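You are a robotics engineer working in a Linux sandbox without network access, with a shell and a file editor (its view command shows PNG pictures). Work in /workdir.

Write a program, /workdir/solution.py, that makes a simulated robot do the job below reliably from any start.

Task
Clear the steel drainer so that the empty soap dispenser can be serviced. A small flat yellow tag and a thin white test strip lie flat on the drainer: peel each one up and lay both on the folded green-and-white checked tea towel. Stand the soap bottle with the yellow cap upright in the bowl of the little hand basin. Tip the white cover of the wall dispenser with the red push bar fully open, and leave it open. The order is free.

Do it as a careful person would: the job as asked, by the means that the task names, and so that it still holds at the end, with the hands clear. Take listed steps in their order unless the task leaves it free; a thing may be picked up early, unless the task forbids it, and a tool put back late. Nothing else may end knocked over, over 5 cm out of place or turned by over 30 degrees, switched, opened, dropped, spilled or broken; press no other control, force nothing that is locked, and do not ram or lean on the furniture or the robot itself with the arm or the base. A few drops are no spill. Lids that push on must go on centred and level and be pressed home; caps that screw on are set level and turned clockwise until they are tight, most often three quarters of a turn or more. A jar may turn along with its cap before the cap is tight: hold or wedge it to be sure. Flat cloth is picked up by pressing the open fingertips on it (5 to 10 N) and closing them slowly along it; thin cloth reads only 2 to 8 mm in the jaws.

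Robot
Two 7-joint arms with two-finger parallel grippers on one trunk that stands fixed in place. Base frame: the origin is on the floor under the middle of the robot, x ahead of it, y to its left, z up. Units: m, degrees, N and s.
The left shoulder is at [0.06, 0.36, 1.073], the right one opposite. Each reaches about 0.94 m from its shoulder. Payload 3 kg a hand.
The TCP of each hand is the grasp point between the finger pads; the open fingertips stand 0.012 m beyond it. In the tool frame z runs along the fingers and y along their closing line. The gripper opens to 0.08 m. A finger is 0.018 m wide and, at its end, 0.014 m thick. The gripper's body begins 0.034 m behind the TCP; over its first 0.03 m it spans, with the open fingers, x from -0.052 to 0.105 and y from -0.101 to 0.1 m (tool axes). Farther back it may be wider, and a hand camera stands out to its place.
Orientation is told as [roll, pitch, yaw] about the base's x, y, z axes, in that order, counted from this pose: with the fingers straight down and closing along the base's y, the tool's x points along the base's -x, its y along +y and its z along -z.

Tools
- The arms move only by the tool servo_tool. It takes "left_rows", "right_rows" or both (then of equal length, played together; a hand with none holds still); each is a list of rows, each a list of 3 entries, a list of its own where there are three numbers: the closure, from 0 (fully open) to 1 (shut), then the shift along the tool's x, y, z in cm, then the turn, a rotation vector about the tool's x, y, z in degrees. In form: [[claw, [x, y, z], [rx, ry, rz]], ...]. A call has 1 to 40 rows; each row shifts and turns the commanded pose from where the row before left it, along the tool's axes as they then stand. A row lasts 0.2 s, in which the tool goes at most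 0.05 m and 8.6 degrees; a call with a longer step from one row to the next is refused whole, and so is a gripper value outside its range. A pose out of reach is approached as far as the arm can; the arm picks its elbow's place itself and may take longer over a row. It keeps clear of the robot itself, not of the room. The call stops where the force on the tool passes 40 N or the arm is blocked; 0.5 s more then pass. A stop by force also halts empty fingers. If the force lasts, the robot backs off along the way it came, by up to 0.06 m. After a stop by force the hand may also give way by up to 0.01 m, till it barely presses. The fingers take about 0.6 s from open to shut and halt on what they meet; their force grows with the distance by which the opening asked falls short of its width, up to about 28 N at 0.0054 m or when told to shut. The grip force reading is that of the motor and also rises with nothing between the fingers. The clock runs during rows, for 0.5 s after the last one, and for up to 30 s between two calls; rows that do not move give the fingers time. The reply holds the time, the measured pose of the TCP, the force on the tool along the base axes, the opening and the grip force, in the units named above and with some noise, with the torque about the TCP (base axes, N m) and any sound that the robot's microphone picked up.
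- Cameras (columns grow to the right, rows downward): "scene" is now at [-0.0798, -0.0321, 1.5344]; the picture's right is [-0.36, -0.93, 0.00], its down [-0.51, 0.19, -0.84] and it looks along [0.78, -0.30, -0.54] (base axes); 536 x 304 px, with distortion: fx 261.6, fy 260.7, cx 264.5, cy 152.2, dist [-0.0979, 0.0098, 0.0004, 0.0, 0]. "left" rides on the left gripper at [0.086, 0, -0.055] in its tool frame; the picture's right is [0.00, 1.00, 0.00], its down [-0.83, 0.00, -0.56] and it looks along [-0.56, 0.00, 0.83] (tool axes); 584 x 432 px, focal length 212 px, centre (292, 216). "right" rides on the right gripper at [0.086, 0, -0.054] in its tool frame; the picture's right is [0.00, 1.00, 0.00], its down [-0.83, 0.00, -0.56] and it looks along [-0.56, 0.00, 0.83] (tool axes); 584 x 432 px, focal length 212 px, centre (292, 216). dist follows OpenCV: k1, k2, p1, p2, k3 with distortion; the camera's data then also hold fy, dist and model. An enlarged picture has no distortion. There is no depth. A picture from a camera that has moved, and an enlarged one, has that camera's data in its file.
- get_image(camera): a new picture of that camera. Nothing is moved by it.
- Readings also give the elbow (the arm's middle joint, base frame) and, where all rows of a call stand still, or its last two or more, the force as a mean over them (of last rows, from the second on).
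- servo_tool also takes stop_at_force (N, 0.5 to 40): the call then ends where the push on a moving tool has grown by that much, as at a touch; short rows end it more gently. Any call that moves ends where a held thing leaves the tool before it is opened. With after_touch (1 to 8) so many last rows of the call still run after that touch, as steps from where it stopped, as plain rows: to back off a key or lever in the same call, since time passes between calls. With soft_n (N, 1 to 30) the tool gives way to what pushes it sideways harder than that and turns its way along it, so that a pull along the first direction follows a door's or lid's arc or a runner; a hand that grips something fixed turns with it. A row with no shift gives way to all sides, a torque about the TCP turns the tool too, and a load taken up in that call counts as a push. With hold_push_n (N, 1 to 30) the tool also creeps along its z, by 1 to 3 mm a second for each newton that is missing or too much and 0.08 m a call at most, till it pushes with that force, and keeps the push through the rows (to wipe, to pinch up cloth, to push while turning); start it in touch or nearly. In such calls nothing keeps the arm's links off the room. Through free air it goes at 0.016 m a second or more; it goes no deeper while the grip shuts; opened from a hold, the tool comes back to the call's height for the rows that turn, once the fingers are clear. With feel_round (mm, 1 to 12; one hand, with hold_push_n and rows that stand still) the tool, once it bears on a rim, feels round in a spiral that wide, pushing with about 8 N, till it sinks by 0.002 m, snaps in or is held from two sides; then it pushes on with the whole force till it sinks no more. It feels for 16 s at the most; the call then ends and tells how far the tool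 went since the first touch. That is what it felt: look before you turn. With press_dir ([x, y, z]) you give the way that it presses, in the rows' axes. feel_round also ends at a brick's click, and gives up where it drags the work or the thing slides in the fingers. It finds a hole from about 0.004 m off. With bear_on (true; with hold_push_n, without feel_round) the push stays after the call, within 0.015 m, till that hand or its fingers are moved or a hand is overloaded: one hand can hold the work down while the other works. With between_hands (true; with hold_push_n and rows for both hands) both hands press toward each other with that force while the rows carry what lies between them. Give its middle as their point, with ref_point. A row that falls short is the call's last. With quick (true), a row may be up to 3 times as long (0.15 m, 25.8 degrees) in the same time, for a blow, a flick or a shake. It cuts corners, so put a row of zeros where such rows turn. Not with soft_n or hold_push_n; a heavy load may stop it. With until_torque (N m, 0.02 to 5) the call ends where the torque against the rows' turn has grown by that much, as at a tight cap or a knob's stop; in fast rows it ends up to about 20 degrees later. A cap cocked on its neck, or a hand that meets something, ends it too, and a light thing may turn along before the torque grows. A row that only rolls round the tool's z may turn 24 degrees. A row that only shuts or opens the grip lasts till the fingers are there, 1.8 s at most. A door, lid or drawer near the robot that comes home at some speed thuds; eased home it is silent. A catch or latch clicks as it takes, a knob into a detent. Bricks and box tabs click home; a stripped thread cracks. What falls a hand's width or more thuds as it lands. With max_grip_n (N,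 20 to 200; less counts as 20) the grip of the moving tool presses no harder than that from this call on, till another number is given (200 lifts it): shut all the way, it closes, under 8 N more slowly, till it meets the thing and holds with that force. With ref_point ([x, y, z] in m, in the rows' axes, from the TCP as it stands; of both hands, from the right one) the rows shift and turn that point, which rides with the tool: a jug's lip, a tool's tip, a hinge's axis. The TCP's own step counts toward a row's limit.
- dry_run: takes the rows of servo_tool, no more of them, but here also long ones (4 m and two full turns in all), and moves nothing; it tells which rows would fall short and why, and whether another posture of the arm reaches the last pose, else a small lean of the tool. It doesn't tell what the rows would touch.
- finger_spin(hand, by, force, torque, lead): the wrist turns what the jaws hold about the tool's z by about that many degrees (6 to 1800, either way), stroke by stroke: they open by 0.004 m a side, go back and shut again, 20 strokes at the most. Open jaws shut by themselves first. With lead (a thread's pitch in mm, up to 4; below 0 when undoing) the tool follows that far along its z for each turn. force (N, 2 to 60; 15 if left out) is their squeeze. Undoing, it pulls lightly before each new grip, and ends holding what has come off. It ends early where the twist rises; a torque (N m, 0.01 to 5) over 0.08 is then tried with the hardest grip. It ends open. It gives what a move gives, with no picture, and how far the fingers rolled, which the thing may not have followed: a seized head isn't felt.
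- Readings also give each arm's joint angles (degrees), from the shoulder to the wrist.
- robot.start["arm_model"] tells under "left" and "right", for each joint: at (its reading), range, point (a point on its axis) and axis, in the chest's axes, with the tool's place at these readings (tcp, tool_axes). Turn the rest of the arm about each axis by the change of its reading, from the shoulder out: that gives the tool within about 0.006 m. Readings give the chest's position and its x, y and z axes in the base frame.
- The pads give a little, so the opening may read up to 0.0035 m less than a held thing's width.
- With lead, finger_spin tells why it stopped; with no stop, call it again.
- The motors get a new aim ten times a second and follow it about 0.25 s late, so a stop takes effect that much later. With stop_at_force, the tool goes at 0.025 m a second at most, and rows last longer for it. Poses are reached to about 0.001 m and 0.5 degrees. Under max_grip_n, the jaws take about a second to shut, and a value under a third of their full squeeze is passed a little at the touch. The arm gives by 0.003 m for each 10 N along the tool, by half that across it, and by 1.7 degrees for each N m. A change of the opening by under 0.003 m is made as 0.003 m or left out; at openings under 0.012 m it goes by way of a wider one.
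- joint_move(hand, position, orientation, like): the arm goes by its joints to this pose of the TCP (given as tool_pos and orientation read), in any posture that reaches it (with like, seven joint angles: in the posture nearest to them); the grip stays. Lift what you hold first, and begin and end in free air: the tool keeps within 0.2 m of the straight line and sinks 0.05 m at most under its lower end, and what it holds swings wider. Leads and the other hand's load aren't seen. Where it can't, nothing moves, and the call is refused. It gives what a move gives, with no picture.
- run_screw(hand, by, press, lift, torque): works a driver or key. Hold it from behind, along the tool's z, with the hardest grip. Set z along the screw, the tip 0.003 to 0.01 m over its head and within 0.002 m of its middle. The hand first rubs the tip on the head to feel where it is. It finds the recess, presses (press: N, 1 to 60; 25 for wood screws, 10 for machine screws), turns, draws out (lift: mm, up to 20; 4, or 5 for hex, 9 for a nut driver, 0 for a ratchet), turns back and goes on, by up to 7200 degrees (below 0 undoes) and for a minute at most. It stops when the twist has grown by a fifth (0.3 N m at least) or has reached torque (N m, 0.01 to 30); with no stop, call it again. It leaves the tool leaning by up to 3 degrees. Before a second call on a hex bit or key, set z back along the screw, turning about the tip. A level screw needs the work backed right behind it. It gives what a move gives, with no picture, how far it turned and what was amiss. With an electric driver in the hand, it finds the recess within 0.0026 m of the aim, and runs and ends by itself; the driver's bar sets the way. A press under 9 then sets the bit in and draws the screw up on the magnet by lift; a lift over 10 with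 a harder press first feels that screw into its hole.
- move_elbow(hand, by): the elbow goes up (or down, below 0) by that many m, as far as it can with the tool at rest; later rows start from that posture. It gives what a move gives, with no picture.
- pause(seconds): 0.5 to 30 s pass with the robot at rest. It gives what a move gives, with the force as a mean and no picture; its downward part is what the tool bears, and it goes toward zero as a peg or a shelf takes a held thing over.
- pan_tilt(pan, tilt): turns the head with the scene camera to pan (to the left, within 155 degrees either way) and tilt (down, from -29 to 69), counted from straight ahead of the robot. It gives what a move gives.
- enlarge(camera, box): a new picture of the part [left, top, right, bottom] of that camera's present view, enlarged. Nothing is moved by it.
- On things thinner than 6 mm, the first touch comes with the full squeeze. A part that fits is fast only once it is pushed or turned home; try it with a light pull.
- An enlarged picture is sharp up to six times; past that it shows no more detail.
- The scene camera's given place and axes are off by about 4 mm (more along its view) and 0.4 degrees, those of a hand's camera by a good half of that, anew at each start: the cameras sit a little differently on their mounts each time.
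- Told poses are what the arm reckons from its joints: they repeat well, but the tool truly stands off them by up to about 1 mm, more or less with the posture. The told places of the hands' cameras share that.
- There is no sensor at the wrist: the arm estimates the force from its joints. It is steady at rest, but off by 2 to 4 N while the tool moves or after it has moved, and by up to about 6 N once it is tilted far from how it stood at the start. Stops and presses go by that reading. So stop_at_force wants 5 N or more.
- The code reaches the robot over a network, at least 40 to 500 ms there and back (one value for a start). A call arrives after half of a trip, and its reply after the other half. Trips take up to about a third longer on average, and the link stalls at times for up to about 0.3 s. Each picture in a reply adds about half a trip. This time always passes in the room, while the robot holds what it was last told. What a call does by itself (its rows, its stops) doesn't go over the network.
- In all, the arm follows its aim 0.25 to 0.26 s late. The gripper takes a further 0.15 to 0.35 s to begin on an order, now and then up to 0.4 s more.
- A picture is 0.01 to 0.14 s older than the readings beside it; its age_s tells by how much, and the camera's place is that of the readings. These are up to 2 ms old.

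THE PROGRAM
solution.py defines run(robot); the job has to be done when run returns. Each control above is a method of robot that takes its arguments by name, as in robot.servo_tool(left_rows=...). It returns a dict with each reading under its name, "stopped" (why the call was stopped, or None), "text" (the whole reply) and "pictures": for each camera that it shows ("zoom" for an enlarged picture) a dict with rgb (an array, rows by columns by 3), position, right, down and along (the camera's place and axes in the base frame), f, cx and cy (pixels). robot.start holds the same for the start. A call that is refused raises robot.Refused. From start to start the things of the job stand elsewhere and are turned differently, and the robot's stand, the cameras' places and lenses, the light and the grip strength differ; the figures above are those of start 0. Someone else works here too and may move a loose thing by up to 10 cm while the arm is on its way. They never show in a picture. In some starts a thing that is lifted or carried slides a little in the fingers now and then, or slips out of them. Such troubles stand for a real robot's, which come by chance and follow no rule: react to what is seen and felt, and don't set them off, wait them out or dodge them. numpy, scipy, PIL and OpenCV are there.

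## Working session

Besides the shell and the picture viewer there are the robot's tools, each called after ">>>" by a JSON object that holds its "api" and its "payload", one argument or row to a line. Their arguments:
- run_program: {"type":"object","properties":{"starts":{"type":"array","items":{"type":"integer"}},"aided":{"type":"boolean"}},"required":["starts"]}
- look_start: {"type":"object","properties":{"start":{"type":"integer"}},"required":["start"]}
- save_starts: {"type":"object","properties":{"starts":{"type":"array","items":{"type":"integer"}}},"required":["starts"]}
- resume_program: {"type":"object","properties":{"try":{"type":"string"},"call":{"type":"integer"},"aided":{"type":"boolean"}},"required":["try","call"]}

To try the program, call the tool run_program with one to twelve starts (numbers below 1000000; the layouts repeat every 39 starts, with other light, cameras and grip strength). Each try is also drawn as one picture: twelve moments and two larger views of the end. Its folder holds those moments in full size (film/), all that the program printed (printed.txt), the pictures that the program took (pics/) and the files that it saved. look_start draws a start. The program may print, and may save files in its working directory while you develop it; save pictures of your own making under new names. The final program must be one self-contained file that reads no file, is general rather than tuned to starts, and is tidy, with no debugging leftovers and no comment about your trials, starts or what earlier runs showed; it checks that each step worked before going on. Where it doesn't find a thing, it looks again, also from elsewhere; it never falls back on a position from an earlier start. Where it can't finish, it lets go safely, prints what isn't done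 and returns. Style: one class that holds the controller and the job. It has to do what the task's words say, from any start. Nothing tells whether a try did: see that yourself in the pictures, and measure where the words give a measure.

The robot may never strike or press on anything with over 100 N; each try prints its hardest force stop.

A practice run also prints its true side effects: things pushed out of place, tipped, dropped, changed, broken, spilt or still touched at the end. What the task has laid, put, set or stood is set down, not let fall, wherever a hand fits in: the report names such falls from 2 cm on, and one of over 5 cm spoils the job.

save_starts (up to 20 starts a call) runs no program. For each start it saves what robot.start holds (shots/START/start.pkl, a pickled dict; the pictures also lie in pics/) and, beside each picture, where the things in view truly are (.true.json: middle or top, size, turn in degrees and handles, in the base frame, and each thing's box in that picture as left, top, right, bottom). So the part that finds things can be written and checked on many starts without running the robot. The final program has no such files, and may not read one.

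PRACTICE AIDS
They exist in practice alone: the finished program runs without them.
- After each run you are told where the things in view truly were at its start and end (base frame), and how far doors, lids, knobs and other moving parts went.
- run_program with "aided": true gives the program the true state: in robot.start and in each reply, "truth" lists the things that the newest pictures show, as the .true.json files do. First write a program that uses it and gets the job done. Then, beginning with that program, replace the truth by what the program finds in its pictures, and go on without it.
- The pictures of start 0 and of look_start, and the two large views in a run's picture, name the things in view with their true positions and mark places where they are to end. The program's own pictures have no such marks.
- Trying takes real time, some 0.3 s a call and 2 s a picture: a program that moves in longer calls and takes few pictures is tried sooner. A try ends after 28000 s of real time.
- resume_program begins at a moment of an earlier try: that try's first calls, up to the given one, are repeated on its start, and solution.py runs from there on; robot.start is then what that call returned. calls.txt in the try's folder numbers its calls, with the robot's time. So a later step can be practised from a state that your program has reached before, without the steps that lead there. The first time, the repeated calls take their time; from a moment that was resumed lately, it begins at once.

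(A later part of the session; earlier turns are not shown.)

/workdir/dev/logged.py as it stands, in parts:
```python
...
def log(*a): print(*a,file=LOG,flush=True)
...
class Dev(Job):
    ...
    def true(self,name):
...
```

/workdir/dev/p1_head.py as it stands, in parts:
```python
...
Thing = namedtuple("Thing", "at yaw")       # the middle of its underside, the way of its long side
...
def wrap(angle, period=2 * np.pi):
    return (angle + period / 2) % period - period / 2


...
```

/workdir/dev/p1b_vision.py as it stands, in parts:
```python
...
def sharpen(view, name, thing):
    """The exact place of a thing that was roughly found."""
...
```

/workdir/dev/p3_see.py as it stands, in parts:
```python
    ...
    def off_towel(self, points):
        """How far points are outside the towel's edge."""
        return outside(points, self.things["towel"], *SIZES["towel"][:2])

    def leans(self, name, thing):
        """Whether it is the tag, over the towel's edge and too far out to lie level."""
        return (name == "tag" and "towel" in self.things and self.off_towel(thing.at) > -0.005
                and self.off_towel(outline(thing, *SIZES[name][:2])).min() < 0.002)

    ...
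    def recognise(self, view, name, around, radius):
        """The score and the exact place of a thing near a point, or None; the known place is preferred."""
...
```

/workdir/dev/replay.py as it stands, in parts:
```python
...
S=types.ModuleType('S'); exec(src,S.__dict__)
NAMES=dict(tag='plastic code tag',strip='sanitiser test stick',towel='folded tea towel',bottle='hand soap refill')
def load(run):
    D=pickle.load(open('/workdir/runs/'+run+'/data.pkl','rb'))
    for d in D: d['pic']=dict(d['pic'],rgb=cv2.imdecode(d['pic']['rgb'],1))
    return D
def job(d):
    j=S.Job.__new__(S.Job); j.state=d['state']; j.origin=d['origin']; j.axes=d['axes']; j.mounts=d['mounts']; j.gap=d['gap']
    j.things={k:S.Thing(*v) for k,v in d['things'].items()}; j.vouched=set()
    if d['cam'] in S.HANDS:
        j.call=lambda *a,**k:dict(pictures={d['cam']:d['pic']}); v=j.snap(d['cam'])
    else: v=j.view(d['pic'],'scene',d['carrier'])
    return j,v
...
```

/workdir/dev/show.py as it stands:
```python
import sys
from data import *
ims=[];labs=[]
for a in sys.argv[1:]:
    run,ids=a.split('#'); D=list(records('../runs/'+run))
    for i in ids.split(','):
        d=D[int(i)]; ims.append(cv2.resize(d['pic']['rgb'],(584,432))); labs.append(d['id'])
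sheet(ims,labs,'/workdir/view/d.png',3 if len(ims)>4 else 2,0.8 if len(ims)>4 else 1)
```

```bash
cd /workdir/runs/071_start4; grep -n "FLAG\|TROUBLE\|TOUCH\|see #\|PLAN" log.txt | sed -n 18,90p | cut -c1-200
```

```text
71:TOUCH -0.000200000000000089
77:FLAG drop: tilt 0 off 26
78:TROUBLE forced
86:    see #18 zoom towel 0.88 [-0.196  0.455  0.912] 34 err [-1  3  1] 1 all [0.88, 0.74, 0.73]
87:    see #20 zoom tag 0.95 [-0.295  0.416  0.912] 130 err [-2  0  0] -1 all [0.95, 0.16, 0.15]
90:FLAG slide tag
91:PLAN right cost 0.89 0.2s
98:    see #21 right tag 0.99 [-0.294  0.416  0.912] 128 err [-2  0  0] -3 all [0.99]
102:TOUCH -0.00010000000000010001
105:    see #22 right tag 1.00 [-0.331  0.396  0.912] 132 err [-2  0  0] 1 all [1.0]
106:FLAG -> tilt 0 off 68 towel 0
107:PLAN right cost 0.23 0.5s
110:    see #23 right tag 0.99 [-0.332  0.395  0.912] 132 err [-3 -1  0] 1 all [0.99]
112:    see #24 right tag 0.99 [-0.332  0.396  0.912] 132 err [-3  0  0] 1 all [0.99]
116:TOUCH 0.0
122:FLAG drop: tilt 29 off 5
123:TROUBLE forced
131:    see #26 zoom towel 0.80 [-0.196  0.454  0.912] 32 err [-1  2  1] -1 all [0.8, 0.72, 0.68]
132:    see #28 zoom tag 0.75 [-0.272  0.397  0.912] 140 err [-13  -8   0] 17 all [0.75, 0.71, 0.67]
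135:FLAG slide tag
136:PLAN right cost 1.42 0.2s
143:    see #29 right tag 0.93 [-0.262  0.407  0.912] 120 err [-3  2  0] -3 all [0.93, 0.87, 0.65]
147:TOUCH 0.008199999999999985
150:    see #30 right tag 0.93 [-0.262  0.407  0.912] 130 err [-3  2  0] 7 all [0.93, 0.58, 0.42]
151:FLAG -> tilt 29 off 3 towel 1
152:PLAN None 0.0s
153:TROUBLE neither arm can take the tag
159:    see #31 zoom towel 0.80 [-0.196  0.455  0.912] 32 err [-1  2  1] -1 all [0.8, 0.72, 0.68]
160:    see #32 zoom tag 0.67 [-0.262  0.404  0.912] 120 err [-3 -1  0] -3 all [0.72, 0.68, 0.67]
163:FLAG slide tag
164:PLAN right cost 2.11 0.2s
170:    see #33 right tag 0.82 [-0.262  0.404  0.912] 120 err [-3 -1  0] -3 all [0.82, 0.68, 0.57]
174:TOUCH 0.009099999999999997
177:    see #34 right tag NONE all [0.42]
178:FLAG -> tilt 29 off 4 towel 0
179:TROUBLE the hand does not see the tag where it was
186:    see #35 zoom towel 0.80 [-0.196  0.455  0.912] 32 err [-1  2  1] -1 all [0.8, 0.73, 0.68]
187:    see #37 zoom tag 0.78 [-0.272  0.399  0.912] 140 err [-13  -7   0] 17 all [0.78, 0.72, 0.68]
190:FLAG slide tag
191:PLAN right cost 1.46 0.2s
199:    see #38 right tag 0.95 [-0.262  0.409  0.912] 120 err [-3  3  0] -3 all [0.95, 0.9, 0.72]
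203:TOUCH 0.008899999999999908
206:    see #39 right tag 0.98 [-0.262  0.409  0.912] 120 err [-3  3  0] -3 all [0.98, 0.92, 0.76]
207:FLAG -> tilt 29 off 4 towel 0
208:PLAN None 0.0s
209:TROUBLE neither arm can take the tag
217:    see #40 zoom towel 0.80 [-0.195  0.455  0.912] 32 err [0 2 1] -1 all [0.8, 0.74, 0.68]
218:    see #41 zoom tag 0.77 [-0.272  0.399  0.912] 140 err [-13  -7   0] 17 all [0.77, 0.71, 0.69]
221:FLAG slide tag
222:PLAN right cost 1.41 0.2s
230:    see #42 right tag 0.75 [-0.262  0.409  0.912] 120 err [-3  3  0] -3 all [0.75, 0.59, 0.54]
234:TOUCH 0.008599999999999941
237:    see #43 right tag 0.97 [-0.262  0.409  0.912] 120 err [-3  3  0] -3 all [0.97, 0.88, 0.8]
238:FLAG -> tilt 28 off 5 towel 1
239:PLAN None 0.0s
240:TROUBLE neither arm can take the tag
249:    see #44 zoom towel 0.80 [-0.195  0.455  0.912] 32 err [-1  1  1] -1 all [0.8, 0.72, 0.68]
250:    see #45 zoom tag 0.76 [-0.272  0.399  0.912] 140 err [-13  -7   0] 17 all [0.76, 0.7, 0.67]
253:FLAG slide tag
254:PLAN right cost 1.67 0.2s
260:    see #46 right tag 0.91 [-0.262  0.409  0.912] 130 err [-3  3  0] 7 all [0.91, 0.81, 0.8]
264:TOUCH 0.007679518678608499
267:    see #47 right tag NONE all []
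268:FLAG -> tilt 28 off 5 towel 0
269:TROUBLE the hand does not see the tag where it was
278:    see #48 zoom towel 0.81 [-0.195  0.455  0.912] 32 err [-1  1  1] -1 all [0.81, 0.73, 0.69]
279:    see #50 zoom tag 0.77 [-0.272  0.399  0.912] 140 err [-13  -7   0] 17 all [0.77, 0.7, 0.67]
282:FLAG slide tag
283:PLAN right cost 1.67 0.2s
291:    see #51 right tag 0.96 [-0.262  0.409  0.912] 130 err [-3  3  0] 7 all [0.96, 0.91, 0.88]
295:TOUCH 0.0086795186786085
298:    see #52 right tag 0.98 [-0.262  0.409  0.912] 130 err [-3  3  0] 7 all [0.98, 0.95, 0.87]
299:FLAG -> tilt 28 off 5 towel 0
```

View /workdir/runs/071_start4/film.png

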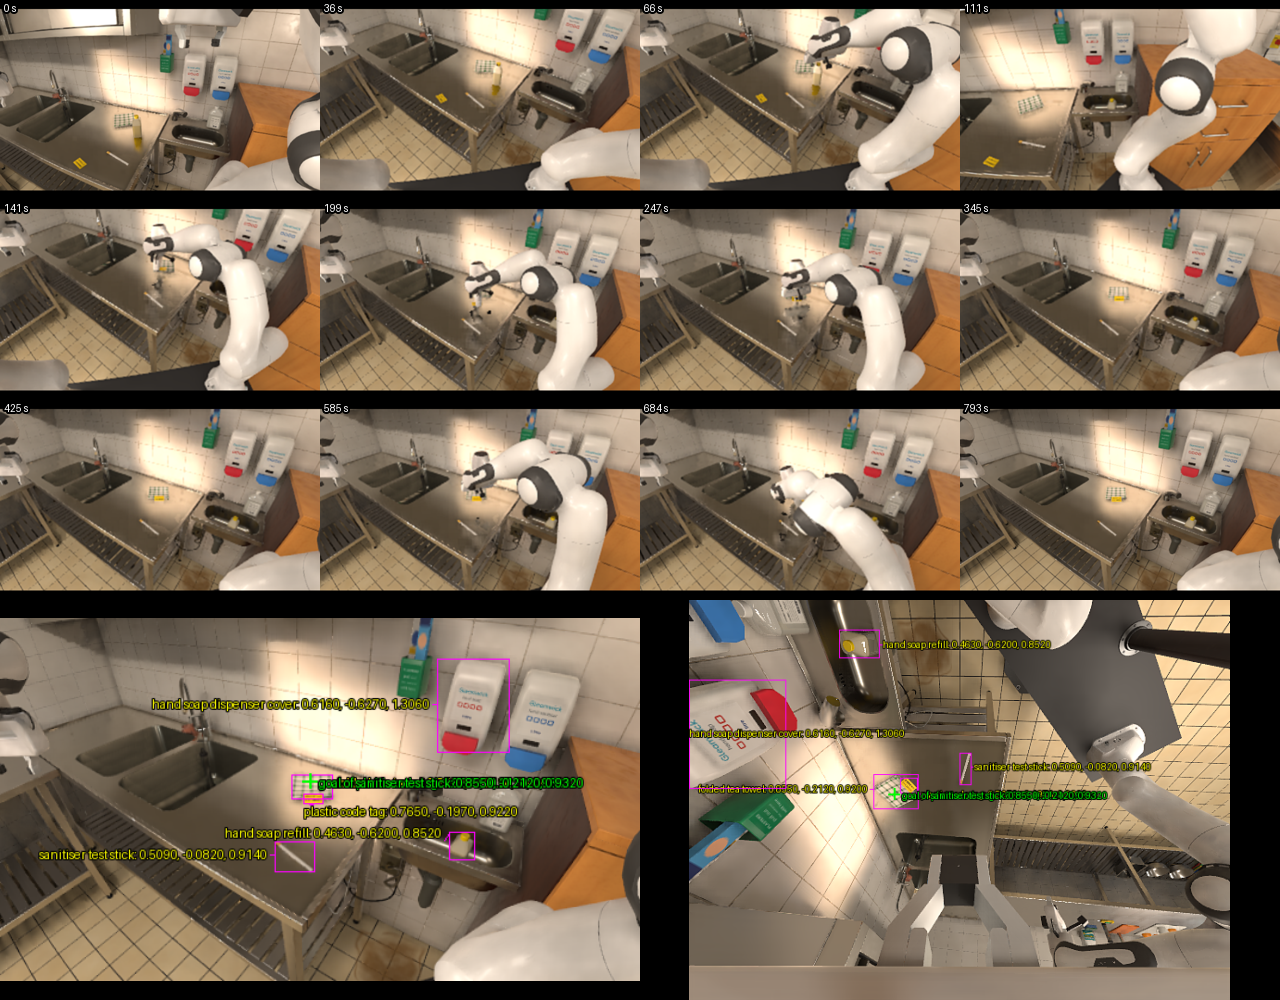

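```bash
cd /workdir/runs/071_start4; sed -n 135,152p log.txt | cut -c1-260; sed -n 190,207p log.txt | cut -c1-260; cd /workdir/dev; python show.py 071_start4#29,30,38,39 2>&1 | tail -2
```

```text
FLAG slide tag
PLAN right cost 1.42 0.2s
  t231.2 joint r [-0.5782  0.2137  1.4327] q [21, -8, 4, 73, 23, 119, -29] F [-1.6 -0.4 -1.3] g 0.0496 0.2 clr 0.075 dq 2 de 0.003
  t232.7 joint r [-0.6371  0.3448  1.2916] q [23, 8, 7, 81, 39, 106, -28] F [-1.1 -1.4  1. ] g 0.0496 0.0 clr 0.064 dq 2 de 0.002
  t234.9 joint r [-0.526   0.4225  1.1892] q [23, 16, 4, 84, 29, 84, -22] F [-0.4 -1.6  0.2] g 0.0496 0.1 clr 0.064 dq 3 de 0.003
  t236.4 joint r [-0.4128  0.4619  1.0971] q [20, 23, 3, 86, 19, 63, -14] F [-0.9 -1.2 -0.1] g 0.0496 0.0 clr 0.121 dq 1 de 0.001
  t238.2 joint r [-0.2733  0.3955  1.0255] q [11, 31, 3, 81, -2, 68, 10] F [-0.1  0.6  0.3] g 0.0496 0.0 clr 0.115 dq 0 de 0.001
  t240.2 servo r [-0.2737  0.3958  1.0257] q [11, 31, 3, 81, -2, 68, 10] F [-0.3  0.4  0.4] g 0.0 32.6 clr 0.115
    see #29 right tag 0.93 [-0.262  0.407  0.912] 120 err [-3  2  0] -3 all [0.93, 0.87, 0.65]
  t242.5 servo r [-0.2751  0.3997  0.9563] q [12, 35, 3, 85, -2, 60, 11] F [ 0.4 -1.1  0.6] g 0.0 32.8 clr 0.075
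  t245.1 servo r [-0.2746  0.3999  0.9337] q [11, 37, 3, 86, -2, 58, 10] F [-0.1 -2.3  5.5] g 0.0 32.5 clr 0.053
  t247.4 servo r [-0.2745  0.4004  0.9342] q [12, 37, 3, 86, -2, 57, 10] F [ 0.4 -0.7  2.8] g 0.0 32.4 clr 0.054 stopped in row 7 (right hand): the force on the tool changed..
TOUCH 0.008199999999999985
  t250.0 servo r [-0.299   0.3849  0.9239] q [12, 33, 3, 94, -2, 53, 12] F [-1.5 -0.6  1.4] g 0.0 32.3 clr 0.043 stopped in row 9 (right hand): the force on the tool changed..
  t251.6 servo r [-0.3177  0.3739  1.0262] q [13, 23, 4, 94, -2, 63, 12] F [ 0.4  0.3 -0.9] g 0.0 32.6 clr 0.116
    see #30 right tag 0.93 [-0.262  0.407  0.912] 130 err [-3  2  0] 7 all [0.93, 0.58, 0.42]
FLAG -> tilt 29 off 3 towel 1
PLAN None 0.0s
FLAG slide tag
PLAN right cost 1.46 0.2s
  t305.2 joint r [-0.5343  0.1113  1.4753] q [23, -16, 0, 72, 4, 127, -12] F [-0.6 -1.6  0. ] g 0.0 32.5 clr 0.123 dq 1 de 0.002
  t307.4 joint r [-0.5787  0.2478  1.3217] q [25, -4, 7, 84, 8, 114, 6] F [-0.7 -0.1  0.1] g 0.0 32.2 clr 0.113 dq 9 de 0.003
  t308.9 joint r [-0.6639  0.3069  1.1317] q [44, 10, -2, 95, 12, 101, 25] F [-1.3 -0.  -0.4] g 0.0 32.5 clr 0.127 dq 0 de 0.002
  t310.6 joint r [-0.5457  0.3686  1.0893] q [39, 18, -8, 90, 13, 90, 47] F [-0.6 -0.6  0.1] g 0.0 32.4 clr 0.131 dq 1 de 0.003
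  t312.2 joint r [-0.412   0.3989  1.0521] q [34, 26, -15, 85, 13, 80, 70] F [-0.4 -0.2 -0.5] g 0.0 33.2 clr 0.135 dq 3 de 0.005
  t313.7 joint r [-0.2734  0.3969  1.0262] q [32, 34, -25, 80, 15, 69, 91] F [-0.3 -1.1 -0.8] g 0.0 32.8 clr 0.139 dq 1 de 0.003
  t315.7 servo r [-0.2739  0.3978  1.0262] q [32, 34, -25, 80, 15, 69, 91] F [ 0.  -0.8 -0.2] g 0.0 32.5 clr 0.139
    see #38 right tag 0.95 [-0.262  0.409  0.912] 120 err [-3  3  0] -3 all [0.95, 0.9, 0.72]
  t318.0 servo r [-0.2753  0.4011  0.9561] q [32, 38, -23, 84, 16, 61, 91] F [-0.1 -0.2  0.5] g 0.0 32.5 clr 0.076
  t320.9 servo r [-0.2753  0.4026  0.9359] q [32, 39, -23, 85, 16, 59, 91] F [0.1 0.4 1.7] g 0.0 32.7 clr 0.056 stopped in row 9 (right hand): the force on the tool changed..
  t323.2 servo r [-0.2763  0.4018  0.9349] q [32, 39, -23, 85, 16, 59, 91] F [-0.6 -1.3  1.4] g 0.0 32.9 clr 0.055 stopped in row 7 (right hand): the force on the tool changed..
TOUCH 0.008899999999999908
  t326.6 servo r [-0.3171  0.378   0.9237] q [36, 32, -23, 98, 15, 53, 92] F [5.3 1.8 6.7] g 0.0 32.4 clr 0.043
  t328.2 servo r [-0.3207  0.3752  1.0224] q [37, 25, -25, 94, 12, 64, 94] F [-0.4 -0.1 -0.5] g 0.0 32.6 clr 0.137
    see #39 right tag 0.98 [-0.262  0.409  0.912] 120 err [-3  3  0] -3 all [0.98, 0.92, 0.76]
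FLAG -> tilt 29 off 4 towel 0
```

View /workdir/view/d.png

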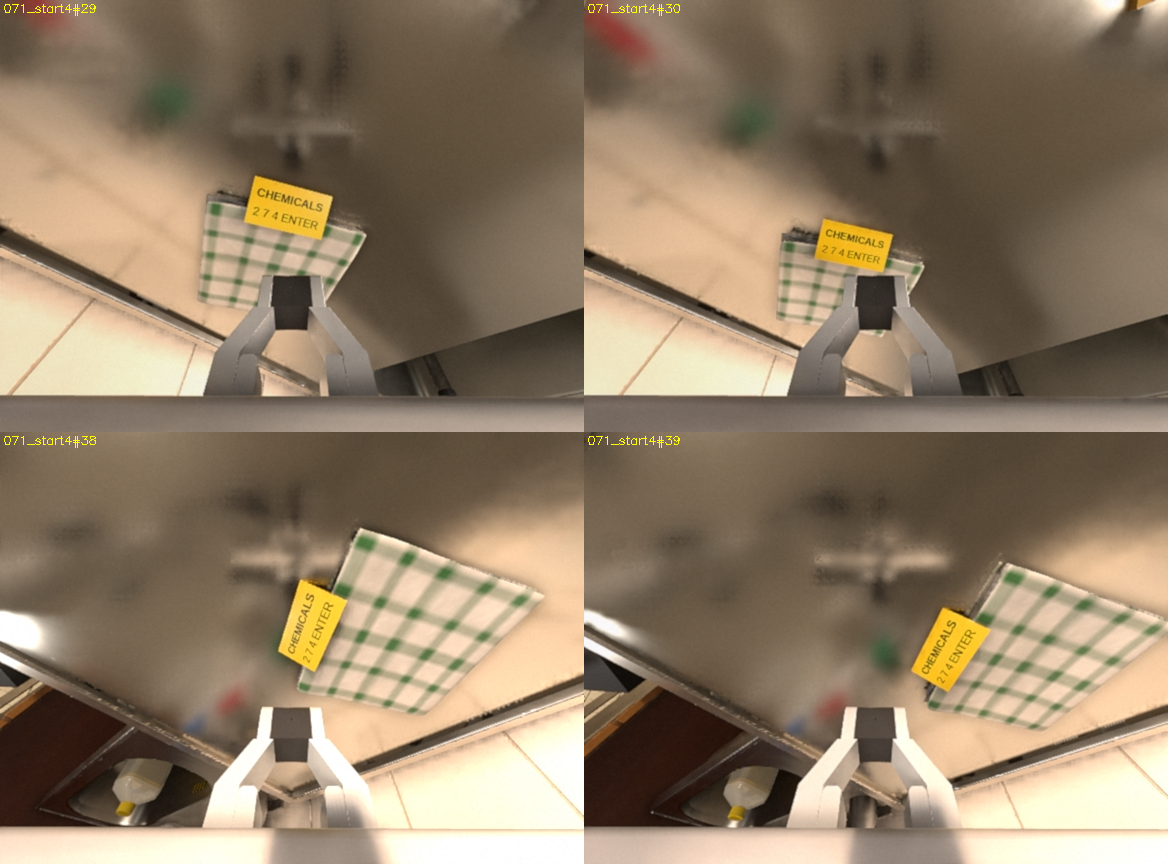

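```bash
cd /workdir/runs; python - <<'E'
import glob,re,numpy as np
st=[];tw=[]
for f in sorted(glob.glob('0[3-7]*/log.txt')):
    L=open(f).read().split('\n'); work=None;k=0
    for i,l in enumerate(L):
        if l.startswith('=== WORK'): work=l.split()[-1];k=0
        if l.startswith('FLAG slide'): work=None
        if l.startswith('TOUCH') and work in('tag','strip') and 'None' not in l:
            (st if k==0 else tw).append((float(l.split()[1])*1000,work)); k+=1
for n,a in(('steel',st),('towel',tw)):
  for w in('tag','strip'):
    v=np.array([x for x,k in a if k==w]); print(n,w,len(v),np.percentile(v,[0,5,25,50,75,95,100]).round(1))
E
python - <<'E'
import json,glob
f=sorted(glob.glob('/workdir/shots/*/pics/*scene*.true.json')+glob.glob('/workdir/shots/*/*scene*.true.json'))[0]
d=json.load(open(f))
for t in (d if isinstance(d,list) else d.get('things',d)):
    if 'towel' in str(t) or 'tag' in str(t): print(t)
E
cd /workdir/runs; grep -n -A22 "FLAG -> tilt 15 off 23" 071_start3949/log.txt | cut -c1-220; grep -n -A16 "FLAG -> tilt 13 off 32" 071_start6/log.txt | cut -c1-220
```

```text
steel tag 48 [-0.8 -0.3  0.2  0.4  0.5  0.9 14.1]
steel strip 38 [-0.6 -0.2  0.1  0.3  0.6  2.3  2.5]
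towel tag 33 [-0.8 -0.6 -0.2 -0.1  0.2  0.4  0.7]
towel strip 38 [-0.8 -0.5 -0.3  0.   1.1  2.5  3.6]
{'name': 'plastic code tag', 'centre': [0.655, 0.122, 0.913], 'size': [0.07, 0.04, 0.002], 'yaw': -78.0, 'tilt': 0, 'foot_top_z': [0.912, 0.914], 'box': [133, 199, 157, 214]}
{'name': 'folded tea towel', 'centre': [0.759, -0.03, 0.92], 'size': [0.158, 0.164, 0.017], 'yaw': -62.0, 'tilt': 0, 'foot_top_z': [0.911, 0.929], 'box': [157, 162, 214, 199]}
195:FLAG -> tilt 15 off 23 towel 1
196-PLAN left cost 0.34 1.0s
197-  t281.7 joint l [-0.3862  0.5819  1.0194] q [8, -2, 0, 128, 7, 60, 24] F [-0.2  0.3  1.1] g 0.0 25.7 clr 0.136 dq 18 de 0.004
198-  t283.6 joint l [-0.399   0.6192  1.0171] q [33, -2, -32, 127, 12, 66, 35] F [ 0.4 -0.6  1. ] g 0.0 25.5 clr 0.132 dq 7 de 0.001
199-  t284.9 joint l [-0.4126  0.6507  1.017 ] q [30, -1, -34, 127, 18, 72, 45] F [-0.8  2.3  0. ] g 0.0 26.4 clr 0.130 dq 25 de 0.005
200-  t286.9 joint l [-0.425   0.6769  1.0209] q [26, 0, -37, 126, 24, 78, 55] F [1.8 0.6 0. ] g 0.0 26.0 clr 0.120 dq 43 de 0.009
201-  t289.5 joint l [-0.4131  0.6228  0.9889] q [91, 17, -93, 129, 31, 70, 71] F [0.4 1.4 0.2] g 0.0 26.1 clr 0.088 dq 1 de 0.006
202-  t290.9 joint l [-0.4006  0.5708  1.0234] q [110, 34, -104, 132, 37, 62, 84] F [-2.  -0.5 -0.8] g 0.0 25.1 clr 0.109 dq 2 de 0.009
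203-  t292.3 servo l [-0.4004  0.5708  1.0235] q [110, 34, -104, 132, 37, 62, 84] F [-1.3 -0.8 -0.9] g 0.0557 0.0 clr 0.109
204-    see #39 left tag 0.98 [-0.398  0.581  0.912] 100 err [3 0 0] -4 all [0.98, 0.63, 0.62]
205-TROUBLE the tag cannot be pinched where it lies
206-=== END tag real 62 {'tag': 15, 'strip': 0, 'towel': 0, 'bottle': 0, 'fallen bottle': 0}
207-  t295.3 servo l [-0.4002  0.5716  1.0798] q [113, 36, -111, 127, 35, 71, 84] F [ 1.6  0.1 -0.5] g 0.0557 0.1 clr 0.101
208-  t296.8 joint l [-0.4263  0.5733  1.0356] q [95, 22, -96, 123, 36, 86, 61] F [0.4 0.9 0.1] g 0.0557 0.0 clr 0.127 dq 1 de 0.004
209-  t298.2 joint l [-0.4518  0.5711  1.0798] q [73, 4, -77, 119, 35, 100, 39] F [1.4 0.7 0.1] g 0.0557 0.1 clr 0.136 dq 5 de 0.009
210-  t299.6 joint l [-0.4877  0.6003  1.1889] q [56, -8, -64, 114, 37, 116, 15] F [1.6 0.9 1.7] g 0.0557 0.0 clr 0.068 dq 4 de 0.006
211-  t300.9 joint l [-0.566   0.6588  1.3132] q [40, -23, -52, 110, 38, 131, -7] F [1.6 0.4 1.5] g 0.0557 0.0 clr 0.062 dq 1 de 0.004
212-  t302.1 joint l [-0.6092  0.7184  1.3362] q [37, -31, -49, 105, 24, 134, -10] F [0.5 0.5 2.4] g 0.0557 0.0 clr 0.064 dq 1 de 0.002
213-  t303.2 joint l [-0.658   0.7804  1.3573] q [32, -38, -45, 101, 12, 138, -13] F [0.7 0.3 0.3] g 0.0557 0.0 clr 0.129 dq 2 de 0.006
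214-  t304.6 joint l [-0.7406  0.7596  1.4988] q [16, -42, -23, 80, 6, 139, -21] F [-0.4  0.5  0.9] g 0.0557 0.0 clr 0.199 dq 0 de 0.001
215-  t306.1 joint l [-0.857   0.6653  1.5963] q [1, -45, 0, 60, 0, 140, -29] F [ 0.4 -0.4 -1.1] g 0.0557 0.0 clr 0.104 dq 1 de 0.002
216-    see #40 zoom towel 0.94 [-0.413  0.688  0.912] 33 err [5 2 1] -1 all [0.94, 0.87, 0.75]
217-    see #41 zoom tag 0.85 [-0.402  0.581  0.912] 90 err [-2  0  0] -14 all [0.85, 0.81, 0.07]
216:FLAG -> tilt 13 off 32 towel 2
217-PLAN left cost 1.06 0.8s
218-  t324.8 joint l [-0.5157  0.5166  1.0182] q [-4, 36, 22, 80, -17, 57, -60] F [-1.2  1.8  1.2] g 0.0 26.3 clr 0.122 dq 1 de 0.002
219-  t326.2 joint l [-0.5215  0.5199  1.0169] q [-2, 35, 21, 82, -30, 56, -79] F [-2.2  0.6  1.7] g 0.0 26.5 clr 0.119 dq 2 de 0.004
220-  t327.6 joint l [-0.5229  0.5247  1.0236] q [3, 34, 17, 83, -42, 57, -98] F [-1.6  0.6 -0.8] g 0.0 26.2 clr 0.136 dq 1 de 0.002
221-  t329.1 servo l [-0.5229  0.5249  1.0231] q [3, 34, 17, 83, -42, 57, -98] F [-1.5  0.9  0.3] g 0.0559 0.0 clr 0.137
222-    see #40 left tag 0.99 [-0.518  0.549  0.912] 100 err [-1  2  0] -2 all [0.99, 0.98, 0.4]
223-TROUBLE the tag cannot be pinched where it lies
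224-=== END tag real 53 {'tag': 13, 'strip': 0, 'towel': 0, 'bottle': 0, 'fallen bottle': 0}
225-  t332.6 servo l [-0.5229  0.5246  1.0812] q [3, 31, 18, 79, -39, 62, -102] F [-1.6  0.9  1.3] g 0.0559 0.1 clr 0.193
226-  t334.8 joint l [-0.6617  0.5675  1.1622] q [-4, 16, 13, 88, -26, 72, -77] F [-1.9  2.1  1.6] g 0.0559 0.0 clr 0.207 dq 1 de 0.001
227-  t337.1 joint l [-0.7986  0.5621  1.2263] q [-10, 0, 7, 96, -13, 81, -54] F [-0.4  1.3  1. ] g 0.0559 0.0 clr 0.211 dq 1 de 0.001
228-  t338.7 joint l [-0.9148  0.5145  1.2747] q [-16, -15, 1, 105, 0, 90, -30] F [-1.4  0.9  0.2] g 0.0559 0.1 clr 0.171 dq 1 de 0.002
229-    see #41 zoom towel 0.89 [-0.535  0.668  0.912] 39 err [4 2 1] -2 all [0.89, 0.82, 0.7]
230-    see #42 zoom tag 0.83 [-0.518  0.544  0.912] 90 err [-1 -3  0] -12 all [0.83, 0.54, 0.52]
231-SURVEY Thing(at=array([-0.5178,  0.5438,  0.912 ]), yaw=np.float64(1.5707963267948966)) True
232-=== WORK tag
```

```bash
cd /workdir/dev; cat replay.py | head -40; cat > leantest2.py <<'E'
import sys,glob,numpy as np,time
from multiprocessing import Pool
from replay import *
def one(run):
    out=[]
    try: D=load(run)
    except Exception: return out
    for i,d in enumerate(D):
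        asked=[a for a in d.get('asked',[]) if a[0]=='tag']
        if not asked or 'towel' not in d['things'] or d['cam'] not in S.HANDS: continue
        j,v=job(d); t=true(j,d,'tag')
        if t is None or not j.leans('tag',t): continue
        name,around,radius=asked[-1]
        r=j.recognise(v,name,around,radius)
        if r is None: out.append((run,i,None)); continue
        def e(a): return np.round(1000*(a.at-t.at)[:2]).astype(int).tolist(),round(float(np.degrees(S.wrap(a.yaw-t.yaw,np.pi))))
        s=S.sharpen(v,S.LEANING,S.Thing(np.append(r[1].at[:2],S.DRAINER_Z),r[1].yaw))
        out.append((run,i,round(float(r[0]),2),bool(j.leans(name,r[1])),d['truth'][NAMES['tag']]['tilt'],round(1000*float(j.off_towel(t.at))),e(r[1]),e(s)))
    return out
if __name__=='__main__':
    runs=[r.split('/')[-2] for r in sorted(glob.glob('/workdir/runs/07[1-9]*/data.pkl'))]
    with Pool(2) as p: R=sum(p.map(one,runs,1),[])
    [print(*r) for r in R]
E
python leantest2.py
```

```text
import sys,types,importlib.util,pickle,cv2,numpy as np
src=''.join(open('/workdir/dev/'+f).read() for f in ('p1_head.py','p1b_vision.py','p2_motion.py','p3_see.py','p4_job.py'))
S=types.ModuleType('S'); exec(src,S.__dict__)
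NAMES=dict(tag='plastic code tag',strip='sanitiser test stick',towel='folded tea towel',bottle='hand soap refill')
def load(run):
    D=pickle.load(open('/workdir/runs/'+run+'/data.pkl','rb'))
    for d in D: d['pic']=dict(d['pic'],rgb=cv2.imdecode(d['pic']['rgb'],1))
    return D
def job(d):
    j=S.Job.__new__(S.Job); j.state=d['state']; j.origin=d['origin']; j.axes=d['axes']; j.mounts=d['mounts']; j.gap=d['gap']
    j.things={k:S.Thing(*v) for k,v in d['things'].items()}; j.vouched=set()
    if d['cam'] in S.HANDS:
        j.call=lambda *a,**k:dict(pictures={d['cam']:d['pic']}); v=j.snap(d['cam'])
    else: v=j.view(d['pic'],'scene',d['carrier'])
    return j,v
def true(j,d,name):
    t=d['truth'].get(NAMES[name])
    if t is None: return None
    return S.Thing(j.in_room(t['centre']),np.radians(t['yaw'])-np.arctan2(j.axes[1,0],j.axes[0,0]))
071_start0 22 0.96 True 21 5 ([2, -1], 11) ([7, -6], 3)
071_start0 23 0.79 True 20 6 ([-7, 3], 11) ([-9, 5], 5)
071_start0 24 0.95 True 20 6 ([3, -2], 11) ([8, -5], 7)
071_start0 27 0.98 True 20 4 ([3, -2], 11) ([3, 1], 9)
071_start0 32 1.0 True 0 38 ([-3, -7], -6) ([-3, -7], 2)
071_start0 40 0.98 True 17 14 ([1, -2], 0) ([1, -1], 0)
071_start0 45 1.0 True 0 37 ([2, -2], -2) ([0, -7], 0)
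071_start0 53 0.97 True 20 7 ([0, -2], 16) ([9, -2], 6)
071_start0 54 0.98 True 14 27 ([-3, 1], -2) ([7, -2], 6)
071_start0 55 0.99 True 14 27 ([-3, 1], -2) ([-3, -2], -2)
071_start0 58 0.98 True 14 27 ([-3, -4], 8) ([-1, -2], 6)
071_start15 21 0.93 False 0 -5 ([14, 2], -2) ([4, 1], 0)
071_start3949 21 0.98 True 19 8 ([1, 1], -2) ([-1, 3], 2)
071_start3949 29 0.98 True 21 8 ([-1, -1], -13) ([2, 2], -13)
071_start3949 37 0.96 True 20 5 ([-2, 1], -11) ([-2, 1], -11)
071_start3949 38 0.99 True 15 23 ([-2, 0], -4) ([0, 0], -4)
071_start3949 39 0.98 True 15 23 ([3, 0], -4) ([5, -5], -4)
071_start3949 42 0.97 True 15 20 ([-2, 0], -4) ([0, 2], -4)
071_start4 21 0.99 False 0 26 ([-2, 0], -3) ([2, -3], 1)
071_start4 29 0.93 True 29 4 ([-3, 2], -3) ([-3, 2], 1)
071_start4 30 0.93 True 29 3 ([-3, 2], 7) ([-3, 0], 17)
071_start4 33 0.82 True 29 4 ([-3, -1], -3) ([0, 1], 5)
071_start4 34 None
071_start4 38 0.95 True 29 4 ([-3, 3], -3) ([-3, 2], 1)
071_start4 39 0.98 True 29 4 ([-3, 3], -3) ([-3, 2], 1)
071_start4 42 0.75 True 29 5 ([-3, 3], -3) ([-1, 2], 5)
071_start4 43 0.97 True 28 5 ([-3, 3], -3) ([-1, 2], 1)
071_start4 46 0.91 True 28 5 ([-3, 3], 7) ([-1, 2], 1)
071_start4 47 None
071_start4 51 0.96 True 28 5 ([-3, 3], 7) ([-1, 2], 1)
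071_start4 52 0.98 True 28 5 ([-3, 3], 7) ([-3, 2], 1)
071_start4 55 0.93 True 28 6 ([-3, 3], -3) ([-1, 2], 1)
071_start4 56 0.99 True 28 6 ([-3, 3], -3) ([-1, 2], 1)
071_start4 59 0.85 True 28 6 ([-3, -2], 7) ([-1, 0], 11)
071_start4 60 None
071_start4 64 0.96 True 28 6 ([-3, -2], 7) ([-3, -2], 11)
071_start4 65 0.94 True 27 6 ([-3, -2], 7) ([6, 3], 11)
071_start4 68 None
071_start4 72 0.83 True 27 6 ([-3, -2], -3) ([-3, 3], 3)
071_start4 73 0.83 True 27 6 ([2, -2], -3) ([-4, 3], 1)
071_start4 76 0.98 True 27 6 ([-3, 3], -3) ([-1, 2], 1)
071_start4 77 0.98 True 27 6 ([-3, 3], -3) ([-4, 3], 1)
071_start4 80 0.83 True 27 6 ([-3, 1], -3) ([-4, 2], 1)
071_start4 81 0.89 True 27 6 ([-3, 6], -3) ([-3, 1], 1)
071_start4 84 0.87 True 27 8 ([-3, 1], -3) ([-1, 1], 3)
071_start4 85 None
071_start6 21 0.98 True 20 7 ([0, 0], 8) ([-2, 2], 4)
071_start6 33 0.97 True 0 -2 ([5, -3], -12) ([3, 2], -2)
071_start6 34 0.99 True 20 8 ([-2, 3], -11) ([2, 5], -11)
071_start6 35 0.98 True 20 8 ([-2, 3], -1) ([-2, 2], -1)
071_start6 38 0.95 True 20 7 ([-2, 1], -11) ([0, 2], -11)
071_start6 39 0.99 True 13 32 ([-6, 2], -12) ([-1, 2], -6)
071_start6 40 0.99 True 13 32 ([-1, 2], -2) ([-1, 2], -2)
071_start6 43 0.99 True 13 30 ([-6, 2], -12) ([-1, 2], -6)
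```

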